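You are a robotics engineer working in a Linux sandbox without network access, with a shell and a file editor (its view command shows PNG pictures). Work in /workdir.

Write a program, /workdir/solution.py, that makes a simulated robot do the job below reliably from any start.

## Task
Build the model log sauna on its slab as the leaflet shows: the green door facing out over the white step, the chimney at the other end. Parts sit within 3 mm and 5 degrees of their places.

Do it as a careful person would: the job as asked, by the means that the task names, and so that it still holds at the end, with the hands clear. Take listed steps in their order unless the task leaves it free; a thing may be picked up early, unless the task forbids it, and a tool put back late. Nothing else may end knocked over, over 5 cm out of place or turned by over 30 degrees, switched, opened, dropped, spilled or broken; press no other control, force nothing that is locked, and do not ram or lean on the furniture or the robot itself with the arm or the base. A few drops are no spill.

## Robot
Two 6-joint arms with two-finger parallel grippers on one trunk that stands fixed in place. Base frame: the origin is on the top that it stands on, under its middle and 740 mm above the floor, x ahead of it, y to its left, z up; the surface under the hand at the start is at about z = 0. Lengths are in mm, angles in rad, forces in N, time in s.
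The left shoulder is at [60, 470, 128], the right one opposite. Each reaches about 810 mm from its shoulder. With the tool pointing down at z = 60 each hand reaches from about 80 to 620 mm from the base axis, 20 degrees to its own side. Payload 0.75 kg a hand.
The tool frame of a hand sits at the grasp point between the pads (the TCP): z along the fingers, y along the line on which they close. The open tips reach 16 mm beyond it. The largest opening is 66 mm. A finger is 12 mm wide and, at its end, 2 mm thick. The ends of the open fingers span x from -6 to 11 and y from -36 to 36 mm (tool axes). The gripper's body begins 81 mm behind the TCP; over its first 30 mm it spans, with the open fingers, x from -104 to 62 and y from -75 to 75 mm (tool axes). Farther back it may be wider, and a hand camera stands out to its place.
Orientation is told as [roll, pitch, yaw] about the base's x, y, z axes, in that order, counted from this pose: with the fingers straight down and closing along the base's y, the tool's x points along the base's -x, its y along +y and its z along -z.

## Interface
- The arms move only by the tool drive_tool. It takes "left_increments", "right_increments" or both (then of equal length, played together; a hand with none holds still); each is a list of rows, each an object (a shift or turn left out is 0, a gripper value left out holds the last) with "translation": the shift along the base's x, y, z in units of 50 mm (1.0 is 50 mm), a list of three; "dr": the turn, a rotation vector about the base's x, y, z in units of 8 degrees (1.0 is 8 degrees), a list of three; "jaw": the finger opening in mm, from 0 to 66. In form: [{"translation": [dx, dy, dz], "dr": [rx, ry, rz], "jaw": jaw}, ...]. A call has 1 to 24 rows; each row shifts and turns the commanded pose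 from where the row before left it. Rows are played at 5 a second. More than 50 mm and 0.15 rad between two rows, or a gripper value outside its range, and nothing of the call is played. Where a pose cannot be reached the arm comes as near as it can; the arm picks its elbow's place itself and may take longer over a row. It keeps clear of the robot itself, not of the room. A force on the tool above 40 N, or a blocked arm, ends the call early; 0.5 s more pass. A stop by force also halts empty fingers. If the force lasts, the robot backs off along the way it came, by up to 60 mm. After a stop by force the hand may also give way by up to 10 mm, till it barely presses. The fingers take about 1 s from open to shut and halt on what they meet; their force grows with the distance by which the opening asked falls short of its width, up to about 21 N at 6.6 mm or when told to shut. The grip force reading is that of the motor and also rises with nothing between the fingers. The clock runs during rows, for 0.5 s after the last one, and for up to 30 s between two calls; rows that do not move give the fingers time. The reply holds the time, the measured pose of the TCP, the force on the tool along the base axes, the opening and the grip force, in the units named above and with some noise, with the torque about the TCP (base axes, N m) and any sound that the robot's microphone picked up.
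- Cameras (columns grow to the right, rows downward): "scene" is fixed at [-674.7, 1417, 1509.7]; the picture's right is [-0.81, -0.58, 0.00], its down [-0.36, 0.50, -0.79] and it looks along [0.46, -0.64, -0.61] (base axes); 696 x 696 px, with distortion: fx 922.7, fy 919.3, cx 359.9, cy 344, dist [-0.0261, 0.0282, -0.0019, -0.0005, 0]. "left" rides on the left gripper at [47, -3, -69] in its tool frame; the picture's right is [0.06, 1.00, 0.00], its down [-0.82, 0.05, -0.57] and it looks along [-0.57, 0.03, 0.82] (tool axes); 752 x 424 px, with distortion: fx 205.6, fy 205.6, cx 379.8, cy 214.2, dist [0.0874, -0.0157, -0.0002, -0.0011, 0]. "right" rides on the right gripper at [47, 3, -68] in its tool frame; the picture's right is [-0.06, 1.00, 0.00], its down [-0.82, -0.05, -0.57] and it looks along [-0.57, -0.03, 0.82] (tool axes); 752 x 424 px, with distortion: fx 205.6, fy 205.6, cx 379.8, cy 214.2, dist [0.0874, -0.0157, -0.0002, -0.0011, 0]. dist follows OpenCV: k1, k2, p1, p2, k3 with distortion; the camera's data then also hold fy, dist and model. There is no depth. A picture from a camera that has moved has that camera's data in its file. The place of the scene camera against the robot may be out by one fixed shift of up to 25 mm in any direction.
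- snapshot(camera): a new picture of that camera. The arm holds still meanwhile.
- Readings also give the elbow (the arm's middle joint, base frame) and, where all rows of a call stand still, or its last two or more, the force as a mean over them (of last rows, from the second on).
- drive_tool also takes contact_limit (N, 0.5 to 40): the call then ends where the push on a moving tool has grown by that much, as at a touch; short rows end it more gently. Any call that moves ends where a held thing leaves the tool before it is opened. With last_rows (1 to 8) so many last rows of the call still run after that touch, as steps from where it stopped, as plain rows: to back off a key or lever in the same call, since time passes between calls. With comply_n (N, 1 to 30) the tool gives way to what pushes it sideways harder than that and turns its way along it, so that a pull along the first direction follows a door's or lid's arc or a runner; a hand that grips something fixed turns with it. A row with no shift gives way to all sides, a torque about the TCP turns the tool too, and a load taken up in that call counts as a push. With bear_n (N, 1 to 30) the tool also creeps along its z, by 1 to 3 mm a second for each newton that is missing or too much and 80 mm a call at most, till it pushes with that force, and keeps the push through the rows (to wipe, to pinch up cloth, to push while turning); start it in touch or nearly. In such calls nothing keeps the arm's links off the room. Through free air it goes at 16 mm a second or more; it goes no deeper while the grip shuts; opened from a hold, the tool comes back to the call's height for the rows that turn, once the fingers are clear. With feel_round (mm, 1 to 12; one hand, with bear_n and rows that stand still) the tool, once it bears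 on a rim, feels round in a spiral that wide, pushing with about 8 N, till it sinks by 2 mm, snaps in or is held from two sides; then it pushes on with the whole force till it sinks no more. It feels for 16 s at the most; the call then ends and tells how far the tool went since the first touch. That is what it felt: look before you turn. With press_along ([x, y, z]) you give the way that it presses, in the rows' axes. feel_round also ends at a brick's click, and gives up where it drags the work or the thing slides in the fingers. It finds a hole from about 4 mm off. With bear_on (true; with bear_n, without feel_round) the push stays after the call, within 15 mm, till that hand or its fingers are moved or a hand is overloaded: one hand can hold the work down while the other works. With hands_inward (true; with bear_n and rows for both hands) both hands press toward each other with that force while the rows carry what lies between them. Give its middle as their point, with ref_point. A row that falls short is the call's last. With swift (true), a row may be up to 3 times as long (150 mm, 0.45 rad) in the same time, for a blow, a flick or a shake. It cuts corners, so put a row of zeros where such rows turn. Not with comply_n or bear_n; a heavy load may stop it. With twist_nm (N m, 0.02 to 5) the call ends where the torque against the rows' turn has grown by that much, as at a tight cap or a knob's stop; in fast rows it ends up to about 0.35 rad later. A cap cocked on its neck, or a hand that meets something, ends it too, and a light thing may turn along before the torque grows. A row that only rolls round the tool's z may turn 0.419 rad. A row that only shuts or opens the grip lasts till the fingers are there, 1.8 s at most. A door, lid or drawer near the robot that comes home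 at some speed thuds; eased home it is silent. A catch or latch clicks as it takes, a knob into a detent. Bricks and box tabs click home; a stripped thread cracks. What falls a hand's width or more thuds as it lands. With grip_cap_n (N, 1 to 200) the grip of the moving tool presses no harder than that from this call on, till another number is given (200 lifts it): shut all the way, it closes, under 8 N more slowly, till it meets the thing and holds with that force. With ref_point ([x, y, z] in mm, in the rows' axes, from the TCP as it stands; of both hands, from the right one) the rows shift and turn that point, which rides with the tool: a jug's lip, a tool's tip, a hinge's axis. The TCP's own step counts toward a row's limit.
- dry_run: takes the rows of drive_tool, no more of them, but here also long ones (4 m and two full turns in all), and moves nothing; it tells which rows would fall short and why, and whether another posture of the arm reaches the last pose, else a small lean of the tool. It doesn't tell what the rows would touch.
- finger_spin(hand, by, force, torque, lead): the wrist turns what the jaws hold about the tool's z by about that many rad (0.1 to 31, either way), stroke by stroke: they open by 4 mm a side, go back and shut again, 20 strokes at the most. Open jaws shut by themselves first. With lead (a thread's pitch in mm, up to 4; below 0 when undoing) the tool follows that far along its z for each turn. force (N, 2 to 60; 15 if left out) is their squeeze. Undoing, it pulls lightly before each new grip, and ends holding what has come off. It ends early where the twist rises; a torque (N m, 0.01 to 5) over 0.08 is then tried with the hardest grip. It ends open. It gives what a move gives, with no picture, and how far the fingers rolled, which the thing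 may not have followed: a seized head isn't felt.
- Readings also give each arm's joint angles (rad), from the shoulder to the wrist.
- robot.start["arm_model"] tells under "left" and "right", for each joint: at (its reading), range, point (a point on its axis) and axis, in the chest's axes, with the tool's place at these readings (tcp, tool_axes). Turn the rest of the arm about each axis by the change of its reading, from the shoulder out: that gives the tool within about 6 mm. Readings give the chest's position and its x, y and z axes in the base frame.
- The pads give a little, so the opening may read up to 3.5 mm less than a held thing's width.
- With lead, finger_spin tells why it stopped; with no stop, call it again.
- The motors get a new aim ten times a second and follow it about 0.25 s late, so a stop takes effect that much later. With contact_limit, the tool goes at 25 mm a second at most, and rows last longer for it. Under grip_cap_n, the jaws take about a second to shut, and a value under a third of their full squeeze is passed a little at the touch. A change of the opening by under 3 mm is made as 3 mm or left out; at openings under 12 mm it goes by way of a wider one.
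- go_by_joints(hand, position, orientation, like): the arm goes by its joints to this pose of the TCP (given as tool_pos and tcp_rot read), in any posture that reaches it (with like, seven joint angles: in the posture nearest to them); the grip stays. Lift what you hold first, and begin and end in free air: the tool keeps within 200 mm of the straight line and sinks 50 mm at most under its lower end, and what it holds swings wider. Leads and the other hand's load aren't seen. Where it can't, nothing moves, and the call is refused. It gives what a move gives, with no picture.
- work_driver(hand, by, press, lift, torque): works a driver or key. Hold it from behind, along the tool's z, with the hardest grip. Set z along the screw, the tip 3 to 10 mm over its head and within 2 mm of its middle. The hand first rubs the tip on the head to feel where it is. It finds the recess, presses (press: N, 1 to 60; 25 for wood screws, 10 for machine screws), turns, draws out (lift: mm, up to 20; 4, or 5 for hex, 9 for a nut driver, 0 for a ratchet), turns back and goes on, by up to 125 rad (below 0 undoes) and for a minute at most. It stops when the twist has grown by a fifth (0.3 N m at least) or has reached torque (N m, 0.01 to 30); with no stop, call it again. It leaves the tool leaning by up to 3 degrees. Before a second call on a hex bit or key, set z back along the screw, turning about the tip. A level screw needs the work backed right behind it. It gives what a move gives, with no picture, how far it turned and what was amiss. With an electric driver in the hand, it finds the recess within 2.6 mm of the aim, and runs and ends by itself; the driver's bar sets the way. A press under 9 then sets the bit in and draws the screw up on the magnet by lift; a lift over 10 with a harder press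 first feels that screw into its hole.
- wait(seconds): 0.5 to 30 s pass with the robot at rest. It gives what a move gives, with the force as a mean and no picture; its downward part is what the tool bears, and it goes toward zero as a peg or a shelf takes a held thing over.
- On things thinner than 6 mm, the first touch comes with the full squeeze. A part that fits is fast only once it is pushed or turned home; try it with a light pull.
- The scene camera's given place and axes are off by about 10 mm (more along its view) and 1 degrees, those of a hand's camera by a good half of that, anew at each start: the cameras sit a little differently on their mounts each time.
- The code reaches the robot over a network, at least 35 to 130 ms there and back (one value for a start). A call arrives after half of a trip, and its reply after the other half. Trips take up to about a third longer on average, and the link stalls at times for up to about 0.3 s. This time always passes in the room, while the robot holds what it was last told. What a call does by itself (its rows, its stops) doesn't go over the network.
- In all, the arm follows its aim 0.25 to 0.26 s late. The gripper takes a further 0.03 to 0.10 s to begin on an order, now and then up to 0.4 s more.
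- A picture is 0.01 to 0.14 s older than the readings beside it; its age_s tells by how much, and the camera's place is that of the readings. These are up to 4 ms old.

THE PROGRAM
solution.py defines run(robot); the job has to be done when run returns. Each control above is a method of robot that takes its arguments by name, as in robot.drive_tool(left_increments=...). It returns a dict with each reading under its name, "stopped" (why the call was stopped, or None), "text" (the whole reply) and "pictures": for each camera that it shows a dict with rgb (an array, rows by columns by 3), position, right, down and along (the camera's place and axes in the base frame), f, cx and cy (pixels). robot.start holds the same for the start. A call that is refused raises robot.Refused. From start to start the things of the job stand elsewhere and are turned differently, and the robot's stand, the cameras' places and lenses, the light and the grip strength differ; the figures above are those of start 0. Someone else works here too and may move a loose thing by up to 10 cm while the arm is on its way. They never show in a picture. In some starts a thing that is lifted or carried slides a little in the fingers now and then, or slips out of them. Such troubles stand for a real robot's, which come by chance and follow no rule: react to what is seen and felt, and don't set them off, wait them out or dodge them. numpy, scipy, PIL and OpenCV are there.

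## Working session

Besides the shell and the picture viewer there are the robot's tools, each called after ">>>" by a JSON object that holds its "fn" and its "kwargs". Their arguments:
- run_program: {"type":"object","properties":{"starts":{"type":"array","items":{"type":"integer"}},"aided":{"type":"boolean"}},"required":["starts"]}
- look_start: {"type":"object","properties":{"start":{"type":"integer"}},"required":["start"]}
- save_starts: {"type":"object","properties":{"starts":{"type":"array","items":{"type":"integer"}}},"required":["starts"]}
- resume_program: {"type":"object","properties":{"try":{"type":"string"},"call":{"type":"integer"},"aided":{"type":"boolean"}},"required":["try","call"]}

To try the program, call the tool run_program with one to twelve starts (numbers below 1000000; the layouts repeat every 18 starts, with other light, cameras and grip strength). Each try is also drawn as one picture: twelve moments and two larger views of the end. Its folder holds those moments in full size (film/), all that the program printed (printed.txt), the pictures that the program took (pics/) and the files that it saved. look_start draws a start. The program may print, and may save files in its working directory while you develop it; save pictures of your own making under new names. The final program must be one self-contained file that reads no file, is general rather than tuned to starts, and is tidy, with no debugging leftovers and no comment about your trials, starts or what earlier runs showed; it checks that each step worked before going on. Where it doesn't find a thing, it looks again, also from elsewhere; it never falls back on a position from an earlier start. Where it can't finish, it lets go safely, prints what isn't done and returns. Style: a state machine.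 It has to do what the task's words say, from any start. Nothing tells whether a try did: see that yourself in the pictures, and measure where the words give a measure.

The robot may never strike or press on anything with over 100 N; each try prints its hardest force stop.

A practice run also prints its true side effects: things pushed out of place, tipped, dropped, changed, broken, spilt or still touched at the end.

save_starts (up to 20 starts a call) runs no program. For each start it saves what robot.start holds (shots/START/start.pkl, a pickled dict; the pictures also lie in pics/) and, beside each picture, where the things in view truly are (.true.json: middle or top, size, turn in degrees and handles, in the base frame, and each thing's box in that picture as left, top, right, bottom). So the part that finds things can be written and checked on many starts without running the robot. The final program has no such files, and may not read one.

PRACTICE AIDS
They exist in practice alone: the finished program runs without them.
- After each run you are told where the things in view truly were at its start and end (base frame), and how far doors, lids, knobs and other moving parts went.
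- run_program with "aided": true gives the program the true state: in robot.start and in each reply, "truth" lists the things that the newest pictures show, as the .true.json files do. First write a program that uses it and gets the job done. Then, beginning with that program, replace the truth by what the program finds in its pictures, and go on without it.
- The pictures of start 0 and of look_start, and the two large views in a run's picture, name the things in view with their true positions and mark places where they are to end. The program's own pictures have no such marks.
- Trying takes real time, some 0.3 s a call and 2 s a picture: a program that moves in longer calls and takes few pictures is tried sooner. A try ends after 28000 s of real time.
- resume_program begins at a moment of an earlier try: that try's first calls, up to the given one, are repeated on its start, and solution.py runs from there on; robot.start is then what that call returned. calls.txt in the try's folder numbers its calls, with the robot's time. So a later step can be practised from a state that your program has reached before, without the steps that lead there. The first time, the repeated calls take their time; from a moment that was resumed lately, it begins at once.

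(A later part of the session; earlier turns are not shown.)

```bash
cd /workdir; wc -l src/*.py; cat src/i_main.py
```

```text
    71 src/a_head.py
   139 src/b_shapes.py
   138 src/c_edges.py
    63 src/d_kin.py
   193 src/e_arm.py
   223 src/f_world.py
   227 src/g_find.py
   352 src/h_plan.py
   630 src/i_main.py
  2036 total


# ---------------------------------------------------------------- the state machine

def looking(x, y, z, yaw=0, pitch=0):
    return flat(x, y, z, np.radians(yaw)) @ pose(turn=(0, -np.radians(pitch), 0)) @ DOWN


# Where the left hand goes to see its half of the table (x, y, z, yaw, pitch), and where it waits; the right hand mirrors it.
SURVEY = np.array([(260, 40, 260, 0, 0), (290, 90, 170, -90, 0), (260, 0, 170, 90, 0), (400, 110, 220, 0, 0), (500, 260, 250, 0, 0),
                   (540, 470, 260, 0, 10), (350, 360, 270, 0, 0), (330, 520, 260, -90, 0), (190, 400, 260, 0, -10), (140, 200, 260, 0, -10)])
ELSEWHERE = np.array([20, 30, -30, 40, 5])             # how a further look differs from these
PARKED = (230, 470, 250, 0, 0)
SIDE_LOOKS, LOW_LOOKS = [(35, -45), (35, 45)], [(65, -45), (65, 45)]                      # slants and headings of near looks, degrees
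ALL_ROUND = [(35, -75), (35, 0), (35, 75), (5, 0)]
STANDS = list(itertools.product(range(-25, 66, 15), range(-120, 121, 15), (220, 260, 320, 400)))     # slants, headings and distances to choose from
ON_TABLE = spread(3, .1, .2, 1.5)                      # how far a part may lie from where it was last seen
NEAR_SEAT, PERCHED, SEATED = spread(1.5, 1.5, 1.5, 1), spread(5, 3, 3, 3), spread(.8, .3, .3, .4)
DRAGGED = spread(2, .2, .2, .5)                        # the roof slides on the gables
IN_HAND = np.r_[1.5, .5, 1.5, np.radians([1, 2, .7])]  # how far it may have shifted in the fingers, in the tool's frame
SLID = np.r_[8, 1, 5, np.radians([2, 10, 2])]
ANYHOW = np.r_[6, 4, 4, np.radians([15, 6, 6])]         # how rough a guess is, in the part's own frame
ROLLED, HELD_OUT = np.r_[5, 3, 3, np.radians([4, 6, 6])], spread(5, 5, 3, 3)
ALIGNED = np.array([.7, .7, 1.8, .025, .025, .008])
FINELY = np.array([.4, .4, 1.5, .02, .02, .007])
SURE = 0.68                                            # the share of a part's edges that leaves no doubt
TRIES, PATIENCE = 12, 700                              # the setbacks and the seconds allowed for one part
Guess = namedtuple('Guess', 'pose deviations parent handicap')


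class Shifted(Exception):
    """The house is not where it was."""


def mirrored(arm, view):
    return looking(*view * np.array([1, arm.sign, 1, arm.sign, 1]))


class Builder:
    """Each state does one step, checks it and returns the next state."""

    def __init__(self, robot):
        self.robot, self.arms = robot, [Arm(robot, side) for side in ('left', 'right')]
        self.cameras = {arm: Camera(robot, arm) for arm in self.arms}
        self.world = World(self.arms)
        self.planner = Planner(self.world)
        self.arm, self.job, self.meeting, self.lost, self.leads = self.arms[0], None, None, {}, []
        self.sweeps = self.refits = 0
        self.start_afresh()

    def start_afresh(self):
        """Drops what was learnt from the setbacks with the last part."""
        self.setbacks, self.trim, self.confirmed, self.roof_checked = 0, np.zeros(3), set(), False
        for arm in self.arms:
            arm.troubles.clear()

    def run(self):
        state, reached = self.survey, {}
        while state:
            now = max(arm.time for arm in self.arms)
            reached.setdefault(len(self.house()), now)
            if state in (self.choose, self.rummage, self.inspect) and now > reached[max(reached)] + PATIENCE * (1 + self.refits / 2):
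                state = self.finish
            try:
                state = state()
            except (Stopped, self.robot.Refused):
                state = self.setback(self.recover)
            except Shifted:
                state = self.setback(self.follow_house)

    def setback(self, state):
        """Counts a step that went wrong. The state comes next, unless too many did."""
        self.setbacks += 1
        return state if self.setbacks <= TRIES + 4 else self.finish

    # ---- moving

    def held(self):
        return next((part for part in self.world.parts if part.parent is self.arm), None)

    def other(self):
        return next(arm for arm in self.arms if arm is not self.arm)

    def other_holds(self):
        return any(part.parent is self.other() for part in self.world.parts)

    def bulk(self, jaw):
        """Points on the hand, with its jaws at their widest on the way to an opening, and on what it holds."""
        part = self.held()
        return np.vstack([hand(max(self.arm.width, jaw or 0))] + ([apply(part.local, part.shape.wires)] if part else []))

    def obstacles(self):
        """The relief that a moving hand keeps over. While a part is missing, it may lie on top of the house."""
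        heaped = [(body.shape, raised(body.pose(), 35)) for body in self.house()[1:] if self.missing()]
        return Relief(self.world.scene(without=self.held()) + heaped)

    def go(self, target, jaw=None, within=35):
        self.arm.travel(route(self.arm, target, self.bulk(jaw), self.obstacles()), jaw=jaw, still=1)
        self.arm.must_be_near(target, within)

    def use(self, arm):
        """Changes to an arm; the other one gets out of its way."""
        if arm is not self.arm:
            self.go(mirrored(self.arm, PARKED))
            self.arm = arm

    def place(self):
        """Where the job's part is to come to rest."""
        job = self.job
        return self.world.slab.pose() @ pose(self.trim) @ self.planner.seat(job.goal, job.place) if job.goal else job.place

    def height(self):
        return gap(self.place(), self.job.part.pose())[2]

    def seize(self, stance, pick, grip, back):
        """Comes in on the job's part against a direction and shuts the fingers; their opening tells whether they have it."""
        arm, part, target = self.arm, self.job.part, stance @ pick
        near = pose(28 * back) @ target
        arm.glide(near)
        arm.settle(near, np.array([3, 3, 4, .05, .05, .05]), PAD, tries=2)
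        arm.glide(target)
        if gap(target, arm.tool())[:3] @ back > 7:
            return False
        arm.settle(target, np.array([1.5, 1.5, 1.5, .03, .03, .03]), PAD, tries=4)
        arm.jaws(0)
        if abs(arm.width - grip.width) > 5:
            return False
        slip = (inv(grip.frame) @ inv(stance) @ arm.tool() @ pose(PAD))[:3, 3] * (1, 0, 1)
        quarters = round(roll_of(inv(stance) @ part.pose()) / (np.pi / 2))
        self.world.put(part, rolled(inv(pose(grip.frame[:3, :3] @ slip) @ grip.pose), quarters * np.pi / 2), np.zeros(6), arm)
        self.world.loosen(part, IN_HAND)
        return True

    # ---- looking

    def shoot_from(self, target):
        target, jaw = self.arm.within_reach(target), None if self.held() else OPEN
        room = self.obstacles().room(apply(target, self.bulk(jaw)), 15)
        self.go(self.arm.within_reach(raised(target, max(0, 25 - room))), jaw, within=np.inf)
        return self.cameras[self.arm].shoot()

    def glance(self):
        """A view from where the hand is. Raises Shifted if it does not show the house at its place."""
        world, view = self.world, self.cameras[self.arm].shoot()
        members, state = self.visible(view, self.house()), world.state()
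        if members and not self.meeting and world.slab not in self.confirmed:
            tally = Tally(sum(tally.sums for tally in world.fit(view, members).values()))
            world.restore(state)
            if tally.seen > 60 and tally.score < 0.4:
                raise Shifted
        return view

    def sweep(self, arm):
        """Views of an arm's half of the table; every other sweep takes them from elsewhere."""
        self.use(arm)
        return [self.shoot_from(mirrored(arm, view + self.sweeps % 2 * ELSEWHERE)) for view in SURVEY]

    def look_around(self, point, looks):
        """Views of a point from as near to the given slants and headings as the hand gets with ease and with the point in sight."""
        if point[1] * self.arm.sign < -110 and not self.held():
            self.use(self.other())
        arm, relief, obstacles, views = self.arm, self.planner.relief(without=self.held()), self.obstacles(), []
        ahead = np.degrees(np.arctan2(*(point - arm.chain.shoulder)[1::-1]))
        top = np.r_[point[:2], max(point[2], relief.around(point[None], 15)[0])]

        def eye(slant, heading, far=260):
            return apply(looking(*point, ahead + heading, slant), (0, 0, -far))

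        def tool(slant, heading, far):
            return looking(*eye(slant, heading, far), ahead + heading, slant - 12) @ pose(-self.cameras[arm].mount[:3, 3])

        def usable(stand):
            T, in_sight = tool(*stand), relief.room(np.linspace(top, eye(*stand), 30), 0) > -10
            return in_sight and obstacles.room(apply(T, self.bulk(OPEN)), 15) > 25 and arm.radius(T) > 150 and arm.at_ease(T)

        stands = list(STANDS)
        for slant, heading in looks:
            stands.sort(key=lambda stand: np.linalg.norm(eye(*stand) - eye(slant, heading)) + 0.3 * abs(stand[1] - heading))
            stand = next(filter(usable, stands), None)
            if stand:
                views.append(self.shoot_from(tool(*stand)))
                stands = [other for other in stands if np.linalg.norm(eye(*other) - eye(*stand)) > 70]
        return views or [self.cameras[arm].shoot()]

    def visible(self, view, bodies, least=0.05):
        return [body for body in bodies if body.local is not None and view.sight(body.points()) > least]

    def house(self):
        return [self.world.slab] + [part for part in self.world.parts if part.goal]

    def missing(self):
        return [part for part in self.world.parts if part.local is None]

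    def forget(self, part):
        self.lost[part] = part.pose()
        part.parent = part.local = part.goal = None

    def review(self, view):
        """Fits all that a view shows well, and forgets loose parts that are not there any more."""
        loose = self.visible(view, self.planner.loose(), 0.25)
        for part in loose:
            self.world.loosen(part, ON_TABLE / (3 if part.parent else 1))
        for body in self.world.check(view, self.visible(view, self.house(), 0.15) + loose):
            if body in loose and body not in self.confirmed:
                self.forget(body)

    def measure(self, part, views):
        """Fits the house, and with it a part unless that is missing. Gives the tallies of the part and of the house."""
        sums = np.zeros((2, 5, 2))
        for view in views:
            members = self.visible(view, [body for body in self.house() if body is not part]) + [part] * (part.local is not None)
            for body, tally in self.world.fit(view, members).items() if members else ():
                sums[int(body is not part)] += tally.sums
        return Tally(sums[0]), Tally(sums[1])

    def locate(self, part, views, guesses):
        """Fits a part from guesses. Keeps the best fit that explains the views better than the house alone does, and tells whether there was one."""
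        world, fits = self.world, []
        part.local = None
        state, relief = world.state(), self.planner.relief()
        _, alone = self.measure(part, views)
        for T, deviations, parent, handicap in guesses:
            world.restore(state)
            world.put(part, T, deviations, parent)
            tally, house = self.measure(part, views)
            apart = not any(clash(part.shape, part.pose(), other) for other in self.planner.loose() if other is not part)
            borne = relief.room(part.points(), 5) < 5 and on_table(part.pose()[:3, 3])
            if apart and borne and tally.seen > 20 and tally.score - handicap > FITS and tally.net + house.net - alone.net > 0.15 * tally.seen:
                fits.append((tally.score - handicap, parent, world.state()))
        _, part.parent, best = max(fits, key=lambda fit: fit[0], default=(0, None, state))
        part.local = None
        world.restore(best)
        return bool(fits)

    def near_seat(self, seat):
        """Guesses for a part that lies in a seat, or on top of it."""
        return [Guess(seat, NEAR_SEAT, self.world.slab, 0), Guess(raised(seat, 5), PERCHED, self.world.slab, 0.02)]

    def build_in(self, part, views):
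        """Counts a part as built in if it lies in a seat which is due, and tells whether it does."""
        for goal in self.planner.due() if part.parent is self.world.slab else ():
            for seat in alike(goal.kind, self.planner.seat(goal, goal.place)):
                if goal.kind == part.kind and seated(part.shape, seat, part.local):
                    self.world.put(part, seat, SEATED, self.world.slab)
                    self.measure(part, views)
                    part.goal = goal
                    self.start_afresh()
                    return True
        return False

    def identify(self, views, point=None):
        """Seeks the missing parts: upright on the table, where they were, at their seats and, around a point, lying in any way."""
        for view in views:
            self.review(view)
        missing = self.missing()
        find(self.world, views, missing)
        for part in self.missing() if point is None else missing:
            guesses = [Guess(T, ON_TABLE, None, 0) for T in (part.local, self.lost.get(part))
                       if T is not None and apply(T, part.shape.points)[:, 2].min() < 3]
            for goal in self.planner.due():
                guesses += self.near_seat(self.planner.seat(goal, goal.place)) * (goal.kind == part.kind)
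            if part is self.world.chimney and self.world.roof in self.planner.loose():
                guesses.append(Guess(self.world.roof.pose() @ inv(ROOF.place) @ CHIMNEY.place, PERCHED, None, 0))
            if point is not None:
                guesses += [Guess(T, ANYHOW, None, 0.06) for T in tumbled(views, part.kind, self.world.scene(without=part), point)]
            if self.locate(part, views, guesses):
                self.build_in(part, views)

    def audit(self, views):
        """Forgets the parts of the house that the views do not bear out; those above them count as loose again."""
        built = self.house()[1:]
        tallies = [self.world.fit(view, self.house()) for view in views]
        for part in built:
            tally = Tally(sum(tally[part].sums for tally in tallies))
            if part.goal and tally.seen > 80 and tally.score < 0.35:
                for other in built:
                    if other.goal and LEVEL[other.goal] > LEVEL[part.goal]:
                        other.goal = None
                self.forget(part)

    def watch_load(self):
        """Takes a picture to learn how the held part lies against the hand and the house; tells whether it was seen."""
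        world, part, view = self.world, self.held(), self.glance()
        if self.hand_empty():
            return False
< truncated lines 297-331 >
...))):
            return True
        slid = np.linalg.norm(step_of(local @ job.grip.pose) * (1, 1, 1, 80, 80, 80)) > 6
        tool = raised(self.place(), 0 if job.goal else 4) @ inv(local)
        return slid and np.isinf(effort(self.arm, tool, job.grip, self.planner.relief(without=job.part)))

    # ---- states

    def survey(self):
        """Looks over the whole table, learns the arms' errors from the slab and finds the parts."""
        world, views = self.world, []
        for self.arm in self.arms:
            self.go(mirrored(self.arm, PARKED))
        for arm in self.arms:
            own = self.sweep(arm)
            if not self.sweeps:
                self.cameras[arm].calibrate(own)
            views += own
        self.sweeps += 1
        if not find_slab(world, views):
            self.setbacks += 3
            return self.setback(self.survey)
        find(world, views, [world.leaflet] + world.parts)
        for arm in self.arms:
            world.doubt(world.rows[arm][:-6], ARM_SPREAD / 3)
        for body in world.known():
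            world.loosen(body, ON_TABLE)
        for view in views:
            world.check(view, self.visible(view, [world.slab] + world.parts, 0.15))
        find(world, views, [body for body in [world.leaflet] + world.parts if body.local is None])
        return self.rummage if self.missing() else self.choose

    def choose(self):
        """Picks the next move."""
        self.meeting = None
        if self.world.slab.local is None:
            return self.survey
        if self.world.roof.goal and not (self.roof_checked or self.lost or self.setbacks > TRIES):
            return self.check_roof
        if not self.planner.open_goals() or self.setbacks > TRIES:
            return self.finish
        if self.lost:
            return self.search
        self.job = self.planner.next_job()
        if self.job:
            return self.approach
        for part in self.planner.loose(self.planner.due()[0].kind):
            self.forget(part)
        self.setbacks += 3
        return self.rummage

    def check_roof(self):
        """Measures the roof, which can slide, and its chimney against the slab, from low down on both sides. If they are off, they count as loose again."""
        world, middle = self.world, apply(self.world.slab.pose(), (0, 0, 50))
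        top = [part for part in (world.roof, world.chimney) if part.goal]
        views = self.look_around(middle, LOW_LOOKS)
        self.use(self.other())
        views += self.look_around(middle, LOW_LOOKS)
        for part in top:
            world.loosen(part, DRAGGED)
        self.audit(views)
        self.roof_checked = True
        offs = [gap(part.goal.place, part.local)[:2] for part in top if part.goal]
        limit, chances = (2.6, 3) if world.chimney.goal else (1.6, 2)
        if offs and self.refits < chances and np.linalg.norm(offs, axis=1).max() > limit:
            self.trim = np.r_[-0.4 * offs[0], 0] * (len(offs) == 1)
            world.roof.goal = world.chimney.goal = None
            self.refits += 1
        return self.choose

    def search(self):
        """Looks for a lost part from around where it was last seen. If that was over the house, checks the house too."""
        part, T = next(iter(self.lost.items()))
        point = apply(T, part.shape.middle)
        over_house = np.linalg.norm(gap(T, self.world.slab.pose())[:2]) < 150
        point[2] = self.planner.relief().around(point[None], 50)[0] if over_house else 12
        views = self.look_around(point, ALL_ROUND)
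        self.identify(views, point)
        for lead in clues(self.world, views, [part.kind])[:2] if part.local is None else ():
            if part.local is None:
                self.identify(self.look_around(lead, ALL_ROUND), lead)
        self.confirmed |= {other for other, was in self.lost.items() if other.local is not None and abs(gap(was, other.pose())).max() < 5}
        self.lost = {other: was for other, was in self.lost.items() if other.local is None and other is not part}
        if part.local is None and not part.goal:
            return self.setback(self.rummage)
        if over_house:
            self.audit(views)
        return self.setback(self.choose)

    def follow_house(self):
        """Seeks the slab, with all that stands on it, around where it was; failing that, from elsewhere."""
        world, slab, before = self.world, self.world.slab, self.world.slab.local
        views = self.look_around(apply(before, slab.shape.middle), ALL_ROUND) if self.setbacks % 2 else self.sweep(self.arm)
        others = [(body.shape, body.pose()) for body in world.known() if body not in self.house() + [self.held()]]
        places = [T for _, T in peaks(tint_map(views, 'grey', others), slab.shape, 2)]
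        state, fits = world.state(), []
        for T in [before] + [T @ flat(0, 0, 0, k * np.pi / 2) @ start for T in places for k in range(4) for start in STARTS[:3]]:
            if T is before or abs(gap(before, T)[5]) < 1.2:
                world.restore(state)
                world.put(slab, T, spread(*GUESSED['slab']))
                tally = Tally(sum(tally.sums for tally in self.measure(slab, views)))
                fits.append((tally.score * (tally.seen > 100), world.state()))
        score, best = max(fits, key=lambda fit: fit[0])
        world.restore(best)
        moved = np.linalg.norm(gap(before, slab.local) * (1, 1, 1, 100, 100, 100)) > 5
        if score < FITS or not moved:
            world.restore(state)
        if score < FITS:
            return self.setback(self.follow_house) if self.setbacks % 2 else self.finish
        if moved:
            self.planner.foreseen.clear()
            self.audit(views)
            return self.set_aside if self.held() else self.choose
        self.confirmed.add(slab)
        return self.carry if self.held() else self.choose

    def rummage(self):
        """Looks over the whole table again."""
        views = [view for arm in self.arms for view in self.sweep(arm)]
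        self.sweeps += 1
        self.identify(views)
        self.lost, self.leads = {}, clues(self.world, views, {part.kind for part in self.missing()})
        self.leads.append(apply(self.world.slab.pose(), (0, 0, max(body.points()[:, 2].max() for body in self.house()))))
        return self.inspect

    def inspect(self):
        """Takes a near look at the next place where a missing part may lie."""
        if not (self.missing() and self.leads):
            return self.choose
        point = self.leads.pop(0)
        self.identify(self.look_around(point, ALL_ROUND), point)
        self.lost = {part: was for part, was in self.lost.items() if part.local is None}
        return self.inspect

    def approach(self):
        """Goes over the part and makes sure that it still lies there."""
        job = self.job
        before = job.part.pose()
        self.use(job.arm)
        self.go(raised(job.part.stance() @ job.pick, HOVER), job.grip.opening)
        self.review(self.glance())
        if self.lost:
            return self.search
        return self.grip if np.linalg.norm(gap(before, job.part.pose())[:3]) < 10 else self.setback(self.choose)

    def grip(self):
        job = self.job
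        return self.lift if self.seize(job.part.stance(), job.pick, job.grip, np.array([0, 0, 1])) else self.setback(self.recover)

    def lift(self):
        self.arm.glide(raised(self.arm.tool(), HOVER))
        return self.carry if self.watch_load() else self.setback(self.recover)

    def carry(self):
        if self.misheld():
            return self.setback(self.set_aside)
        self.go(self.arm.within_reach(raised(self.place() @ inv(self.job.part.local), HOVER)))
        return self.align

    def align(self):
        """Brings the part to just over its seat, till a picture shows it there."""
        arm, job, part = self.arm, self.job, self.job.part
        sink, within = (SINKS[part.kind], ALIGNED) if job.goal else (3, 3 * ALIGNED)
        for _ in range(4):
            if not self.watch_load() and (job.goal or self.hand_empty()):
                return self.setback(self.recover)
            if self.misheld():
                return self.setback(self.set_aside)
            target = arm.above(raised(self.place() @ inv(part.local), sink - 1), 4.5)
            miss = gap(part.pose(), target @ part.local)
            if (abs(miss) < 1.3 * within).all():
                break
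            if np.linalg.norm(miss * (1, 1, 1, 100, 100, 100)) > 8:
                arm.glide(raised(target, 2))
            arm.settle(target, within, part.local[:3, 3])
        return self.seat

    def seat(self):
        """Lowers the part till it is at its height or rests on something, without pressing on it. No notch guides the roof,
        so it is aimed once more; the chimney drops the last bit, so that the fingers open above the ridge."""
        arm, part, goal = self.arm, self.job.part, self.job.goal
        if goal is ROOF:
            arm.lower(self.height() - 4)
            arm.settle(arm.above(self.place() @ inv(part.local), 4), FINELY, apply(part.local, part.shape.middle), tries=20)
        spare = 4 if goal is CHIMNEY else 0
        arm.lower(self.height() - spare)
        if self.height() > spare + 1:
            arm.lower(min(self.height() - spare, 3))
        if goal and self.height() > min(SINKS[part.kind] - 1, 7) and self.setbacks % 3 < 2:
            arm.glide(raised(arm.tool(), 8))
            return self.setback(self.align)
        return self.release

    def release(self):
        """Lets go and backs off. Fingers that catch on something ease off and open a little higher."""
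        arm, job, world = self.arm, self.job, self.world
        if job.goal:
            world.put(job.part, self.planner.seat(job.goal, job.place), NEAR_SEAT, world.slab)
        else:
            world.put(job.part, job.place, ON_TABLE)
        if job.goal is CHIMNEY:
            world.loosen(world.roof, DRAGGED)
        arm.jaws(job.grip.opening)
        if arm.width < job.grip.opening - 4:
            arm.jaws(arm.width - 3)
            arm.lower(-5)
            arm.jaws(job.grip.opening)
        arm.glide(raised(arm.tool(), HOVER))
        return self.verify

    def verify(self):
        """Looks whether the part has come to rest in its place; in doubt, also from the sides."""
        job, part, views = self.job, self.job.part, [self.cameras[self.arm].shoot()]
        if not job.goal:
            self.review(views[0])
            return self.choose
        seat, state = part.local, self.world.state()
        tally, house = self.measure(part, views)
        if tally.score > SURE and house.found > 25 and self.build_in(part, views):
            return self.choose
        self.world.restore(state)
        views = self.look_around(part.pose()[:3, 3], SIDE_LOOKS) + views
        if not self.locate(part, views, self.near_seat(seat)):
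            part.parent, part.local = self.world.slab, seat
            self.forget(part)
        elif self.build_in(part, views):
            return self.choose
        else:
            self.trim = self.trim - gap(seat, part.local)[:3].clip(-4, 4) * (0.5, 0.5, 0)
        return self.setback(self.choose)

    def set_aside(self):
        """Changes the job so that the held part goes onto the table, where it can be taken anew: upright, unless it is held askew."""
        job = self.planner.put_down(self.job, roll_of(self.job.grip.pose @ self.job.part.local) if self.askew() else 0)
        self.job = job or self.job
        return self.carry if job else self.offer

    def offer(self):
        """Holds out a part that this hand cannot set down upright, for the other hand to take."""
        self.meeting = self.planner.meeting(self.job, self.other())
        if not self.meeting:
            return self.finish
        self.world.put(self.job.part, self.meeting.local, np.zeros(6), self.arm)
        self.world.loosen(self.job.part, IN_HAND)
        self.go(self.meeting.tool)
        self.watch_load()
        return self.setback(self.recover) if self.hand_empty() else self.take_over

    def take_over(self):
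        """The other hand comes in from its side, looks at the part and grips it."""
        giver, part, grip = self.arm, self.job.part, self.meeting.grip
        self.arm = self.other()
        near, beside = retreat(self.arm, part.pose() @ grip.pose)
        self.go(beside, grip.opening)
        self.arm.glide(near)
        self.world.put(part, part.local, HELD_OUT, giver)
        strays = self.world.check(self.cameras[self.arm].shoot(), [part])
        if strays or not self.seize(part.pose(), grip.pose, grip, -near[:3, 2]):
            return self.setback(self.recover)
        self.job, self.arm = self.job._replace(arm=self.arm, grip=grip, goal=None, place=None), giver
        return self.separate

    def separate(self):
        """Takes this hand away from the part that the other one holds."""
        arm = self.arm
        arm.jaws(min(arm.width + JAW_ROOM, OPEN))
        for T in retreat(arm, arm.tool()):
            arm.glide(T)
        self.use(self.other())
        return self.set_aside if self.watch_load() else self.setback(self.recover)

    def recover(self):
        """After a stop or a failed check: finds out whether the part is still in the hand, and backs off upward."""
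        arm, part = self.arm, self.held()
        arm.take(self.robot.wait(seconds=1))
        arm.troubles.append(arm.tool())
        self.confirmed.clear()
        if self.other_holds():
            return self.separate
        if part and self.hand_empty():
            self.forget(part)
        if self.job and not part and arm.width < self.job.grip.opening - 4:
            arm.jaws(self.job.grip.opening)
        arm.glide(arm.within_reach(raised(arm.tool(), 25)))
        if not self.held():
            return self.choose
        return self.set_aside if self.setbacks >= 5 and self.job.goal else self.carry

    def finish(self):
        """Lets go of what is still held, takes the hands away and tells what is not done."""
        if self.other_holds():
            with suppress(Stopped, self.robot.Refused):
                self.separate()
            self.arm = self.job.arm
        part = self.held()
        if part:
            with suppress(Stopped, self.robot.Refused):
                self.arm.drive([raised(self.arm.aim, -self.planner.relief(without=part).room(part.points(), 0) - 10)], contact_limit=5)
            self.forget(part)
            with suppress(Stopped, self.robot.Refused):
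                self.arm.jaws(self.job.grip.opening)
                self.arm.glide(raised(self.arm.tool(), HOVER))
        for self.arm in self.arms:
            with suppress(Stopped, self.robot.Refused):
                self.go(mirrored(self.arm, PARKED))
        missing = [goal.kind for goal in self.planner.open_goals()]
        print('Not placed: ' + ', '.join(missing) if missing else 'The sauna is built.')


def run(robot):
    Builder(robot).run()
```

```bash
cd /workdir; cat dev/tail.py; cat dev/build.sh; cat dev/au1.py; cat dev/id1.py; cat dev/la1.py
```

```text
# ================= dev tail
import pickle, time as _time, traceback, os
np.set_printoptions(precision=1, suppress=True, linewidth=220)
LOG = open('log.txt', 'w'); REC = []; NOW = dict(t=0., calls=0, pics=0, state='', b=None, cpu=_time.process_time())
U = np.r_[1, 1, 1, [57.3] * 3]
def say(*a): print(f"[{NOW['calls']:4d} {NOW['t']:6.1f}]", *a, file=LOG, flush=True)
def name(b): W = NOW['b'].world; return b.kind[:2] + (str(W.parts.index(b)) if b in W.parts else '')
def dump(W):
    bodies = [W.slab, W.leaflet] + W.parts; goals = list(LEVEL)
    return dict(errors=[a.errors.copy() for a in W.arms], lead=[a.lead for a in W.arms], aim=[a.aim for a in W.arms], cov=W.cov.astype(np.float32), mounts=[c.mount for c in NOW['b'].cameras.values()],
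                bodies=[(None if b.parent is None else 'slab' if b.parent is W.slab else b.parent.side, b.local, goals.index(b.goal) if b.goal else None) for b in bodies])
class Spy:
    def __init__(s, r):
        s.r, s.start, s.Refused = r, r.start, r.Refused
        if 'BASE' in globals():
            o = pickle.load(open(f'/workdir/runs/{BASE}/start.pkl', 'rb')); s.start = {**o, **{k: v for k, v in r.start.items() if k not in ('pictures', 'arm_model')}}
    def __getattr__(s, k):
        def f(**kw):
            try: o = getattr(s.r, k)(**kw)
            except s.r.Refused as e: say('REFUSED', k, e); raise
            NOW['calls'] += 1; NOW['t'] = o.get('t', NOW['t'])
            if o.get('stopped'): say('STOPPED', o['stopped'], '|', o['text'][:1400].replace('\n', ' ')); EVENTS.append(f"STOP@{NOW['calls']}")
            else:
                odd = [l for l in o['text'].split('\n') if any(w in l.lower() for w in ('sound', 'thud', 'click', 'short', 'hear', 'crack'))]
                if odd: say('NOTE', ' '.join(odd)[:300])
            if o.get('truth'): NOW['truth'] = o['truth']
            return o
        return f
def _wrap(cls, k, after):
    f = getattr(cls, k)
    def g(self, *a, **kw):
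        o = f(self, *a, **kw); after(self, o, *a, **kw); return o
    g.__name__ = k; setattr(cls, k, g)
def _shot(cam, v):
    v.n = len(REC); REC.append(dict(side=v.arm.side, q=v.q, width=v.width, state=NOW['state'], call=NOW['calls'], world=dump(NOW['b'].world), truth=NOW.get('truth')))
    cv2.imwrite(f'v{v.n:03d}.png', v.rgb[..., ::-1])
_wrap(Camera, 'shoot', _shot)
def _fit(W, t, v, members, *a):
    if W.probe in members or NOW['state'] == 'survey': return
    say(f'  fit v{v.n}', ' '.join(f"{name(b)}:{x.score:.2f}/{x.seen:.0f}" for b, x in t.items()), 'view', v.arm.errors[17:] * U)
    o = W.outline; im = cv2.resize((255 * (v.rgb / 255.) ** .8).astype(np.uint8), None, fx=2, fy=2, interpolation=cv2.INTER_CUBIC)
    for p, w, m in zip(o.pixel, o.weight / o.worth, o.miss):
        cv2.circle(im, tuple(np.round(((p + .5) * 2 - .5) * 16).astype(int).tolist()), 20, (0, 255, 0) if w > .5 and abs(m) < 2 else (0, 255, 255) if w > 0 and abs(m) < 2 else (255, 0, 0), -1, cv2.LINE_8, 4)
    cv2.imwrite(f'o{v.n:03d}.jpg', im[..., ::-1])
_wrap(World, 'fit', _fit)
def _load(b, o):
    p = b.held(); say('  load', o, 'in hand', step_of(inv(p.local @ b.job.grip.pose)) * U, 'to seat', step_of(inv(b.place()) @ p.pose()) * U if NOW['state'] == 'align' else '', 'w', b.arm.width)
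_wrap(Builder, 'watch_load', _load)
_wrap(Arm, 'settle', lambda a, o, T, within, point=(0, 0, 0), **k: say('  settle', o, gap(T @ pose(point), a.tool() @ pose(point)) * U, 'slack', round(a.slack(T))))
_wrap(Arm, 'glide', lambda a, o, T, **k: say('  glide', gap(T, a.tool()) * U))
_wrap(Arm, 'lower', lambda a, o, h: say('  lower', round(h, 1), step_of(inv(NOW['b'].place()) @ NOW['b'].job.part.pose()) * U))
_wrap(Arm, 'jaws', lambda a, o, w: say('  jaws', round(w), a.width))
_wrap(Builder, 'go', lambda b, o, T, *a, **k: say('  go', b.arm.side, T[:3, 3], gap(T, b.arm.tool()) * U))
_wrap(Builder, 'forget', lambda b, o, p: say('  FORGET', name(p), b.lost[p][:3, 3]))
_seated = seated
def seated(shape, seat, T):
    o = _seated(shape, seat, T); d = step_of(inv(seat) @ T) * U
    if abs(d[:3]).max() < 30 and abs(d[5]) < 40: say('  seated', o, d)
    return o
def _job(P, j):
    if j: G = j.grip.pose @ pose(PAD); say('JOB', name(j.part), j.arm.side, f'cost {j.cost:.1f} lean {np.degrees(np.arcsin(j.grip.pose[2, 0])):.0f} at', G[:3, 3], 'from', j.part.pose()[:3, 3], 'to', 'goal' if j.goal else 'table', None if j.place is None else j.place[:3, 3])
_wrap(Planner, 'next_job', _job)
def _meet(P, x, job, taker):
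    if x: say('MEET', f'cost {x.cost:.1f}', (x.tool @ x.local)[:3, 3], 'giver z', x.tool[:3, 2] * 10, 'taker z', (x.tool @ x.local @ x.grip.pose)[:3, 2] * 10, 'at', x.grip.frame[:3, 3], 'lean', round(np.degrees(np.arcsin(x.grip.pose[2, 0]))))
_wrap(Planner, 'meeting', _meet)
_wrap(Builder, 'locate', lambda b, o, p, views, guesses: say('  LOCATE', name(p), len(guesses), o, '' if p.local is None else (p.pose()[:3, 3], 'z axis', p.pose()[:3, 2] * 10)))
EVENTS = []
def _state(k):
    f = getattr(Builder, k)
    def g(self):
        NOW['state'] = k; NOW['b'] = self; say(k.upper())
        if k in ('follow_house', 'recover', 'search', 'rummage', 'set_aside', 'inspect', 'offer'): EVENTS.append(f"{k}@{NOW['calls']}")
        if k == 'choose': pickle.dump(dump(self.world), open(f"w{NOW['calls']:04d}.pkl", 'wb'))
        if k in ('choose', 'rummage', 'inspect') and _time.time() - NOW['t0'] > 3500: EVENTS.append('WALLCAP'); return self.finish
        o = f(self)
        if k == 'check_roof': EVENTS.append('roof' + ''.join(str(gap(G.place, p.local)[:2]) for G, p in ((ROOF, self.world.roof), (CHIMNEY, self.world.chimney)) if p.parent is self.world.slab and p.local is not None) + ('' if self.world.roof.goal else 'REDO')); say(EVENTS[-1])
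        if k in ('survey', 'follow_house', 'search', 'rummage', 'inspect'):
            for b in [self.world.slab, self.world.leaflet] + self.world.parts:
                if k == 'survey' or not b.goal: say('   ', name(b), 'MISSING' if b.local is None else (b.pose()[:3, 3], np.degrees(rotvec(b.pose()))))
            for a in self.arms: say('   ', np.degrees(a.errors[:6]), a.errors[6:9])
        return o
    g.__name__ = k; setattr(Builder, k, g)
for _k in 'survey check_roof search follow_house rummage inspect offer take_over separate choose approach grip lift carry align seat release verify set_aside recover finish'.split(): _state(_k)
def run(robot):
    t0 = NOW['t0'] = _time.time(); b = NOW['b'] = Builder(Spy(robot)); pickle.dump(robot.start, open('start.pkl', 'wb'))
    try: MAIN(b)
    except Exception: traceback.print_exc(file=LOG); print(traceback.format_exc()[-900:])
    finally:
        pickle.dump(REC, open('rec.pkl', 'wb'))
        for p in b.world.parts:
            if p.goal: say('END', name(p), gap(p.goal.place, p.local)[:3], p.pose()[:3, 3])
        print(f"real {_time.time() - t0:.0f} cpu {_time.process_time() - NOW['cpu']:.0f} sim {NOW['t']:.0f} calls {NOW['calls']} pics {len(REC)}", *EVENTS)
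def MAIN(b): b.run()
#!/bin/sh
cd /workdir; cat src/*.py dev/tail.py "$@" > solution.py; python -c "import ast;ast.parse(open('solution.py').read())"
exec(open('dev/id1.py').read().split("if __name__")[0])
run,a,z=sys.argv[1],int(sys.argv[2]),int(sys.argv[3]); W,v=replay(run,z); V=[W.view(k) for k in range(a,z+1)]; b=builder(W)
T=[W.fit(v,b.house()) for v in V]
print(' '.join(f'{p.kind[:2]}:{t.score:.2f}/{t.seen:.0f}' for p in b.house() for t in [Tally(sum(x[p].sums for x in T))]))
"""identify() on recorded views: RUN first last"""
exec(open('dev/lib.py').read()); exec(open('src/i_main.py').read())
def builder(W):
    b=Builder.__new__(Builder); b.world=W; b.arms=W.arms; b.planner=Planner(W); b.lost={}; b.meeting=None; b.start_afresh(); return b
def show(p): return 'MISSING' if p.local is None else f"{apply(p.pose(),p.shape.middle)} x {p.pose()[:3,0]} z {p.pose()[:3,2]} roll {np.degrees(p.roll()):.0f} goal {bool(p.goal)}"
def spy(b):
    f=b.measure
    def g(part,views):
        T=None if part.local is None else part.pose(); o=f(part,views)
        if T is not None: print('   guess',apply(T,part.shape.middle),f'roll {np.degrees(roll_of(T)):.0f} -> {o[0].score:.2f}/{o[0].seen:.0f} net {o[0].net:.0f} house {o[1].net:.0f}',show(part))
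        else: print('   alone',round(o[1].net))
        return o
    b.measure=g
if __name__=='__main__':
    run,a,z=sys.argv[1],int(sys.argv[2]),int(sys.argv[3]); W,v=replay(run,z); V=[W.view(k) for k in range(a,z+1)]; b=builder(W); spy(b)
    if len(sys.argv)>5: b.forget(W.parts[int(sys.argv[5])]); b.lost={}
    miss=b.missing(); t=time.time(); pt=eval(sys.argv[4]); b.identify(V,None if pt is None else np.array(pt,float)); print(round(time.time()-t),'s')
    for p in miss: print(p.kind,show(p))
    if b.missing(): print(clues(W,V,{p.kind for p in b.missing()}))
exec(open('dev/id1.py').read().split("if __name__")[0])
run=sys.argv[1]; R=pickle.load(open(f'runs/{run}/rec.pkl','rb')); W,v=replay(run,int(sys.argv[2])); b=builder(W); b.cameras=dict(zip(W.arms,W.cams))
S=W.slab.pose()
pts=[apply(S,p) for p in((0,0,30),(55,8,78),(-55,8,78),(0,-62,66),(0,78,106),(0,8,126),(0,60,167))]+[np.array(p,float) for p in((90,0,12),(100,-90,12),(120,200,12),(60,300,12),(200,470,12),(0,200,12),(600,470,12),(650,0,12),(600,-600,12),(300,-620,12),(520,200,12))]
for first in (0,1):
  for p in pts[:7] if first else pts:
    b.arm=W.arms[first]
    for a in W.arms: a.q=a.joints(mirrored(a,PARKED))
    out=[]
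    def shoot_from(T):
        a=b.arm; T=a.within_reach(T); path=route(a,T,hand(OPEN),b.planner.relief()); over=max(map(a.overreach,path)); q5=max(a.joints(X)[4] for X in path); q5m=min(a.joints(X)[4] for X in path)
        a.q=a.joints(T); cam=b.cameras[a]; E=T@cam.mount; px=cam.lens.project(apply(inv(E),p)); d=E[:3,3]-p
        out.append(f"[{a.side[0]} n{len(path)} over{over:.0f} q5 {q5m:.1f}-{q5:.1f} px{px.round().astype(int).tolist()} clr{sample(cam.clear(66),px[None])[0]:.0f} d{np.linalg.norm(d):.0f} el{np.degrees(np.arcsin(d[2]/np.linalg.norm(d))):.0f} az{np.degrees(np.arctan2(d[1],d[0])):.0f}]"); return 1
    b.shoot_from=shoot_from; b.go=lambda *a,**k:None
    for c in W.cams: c.shoot=lambda:out.append('NONE')
    t=time.time(); b.look_around(p,SIDE_LOOKS if first else ALL_ROUND); print(p.round(),f'{time.time()-t:.1f}s',*out)
```

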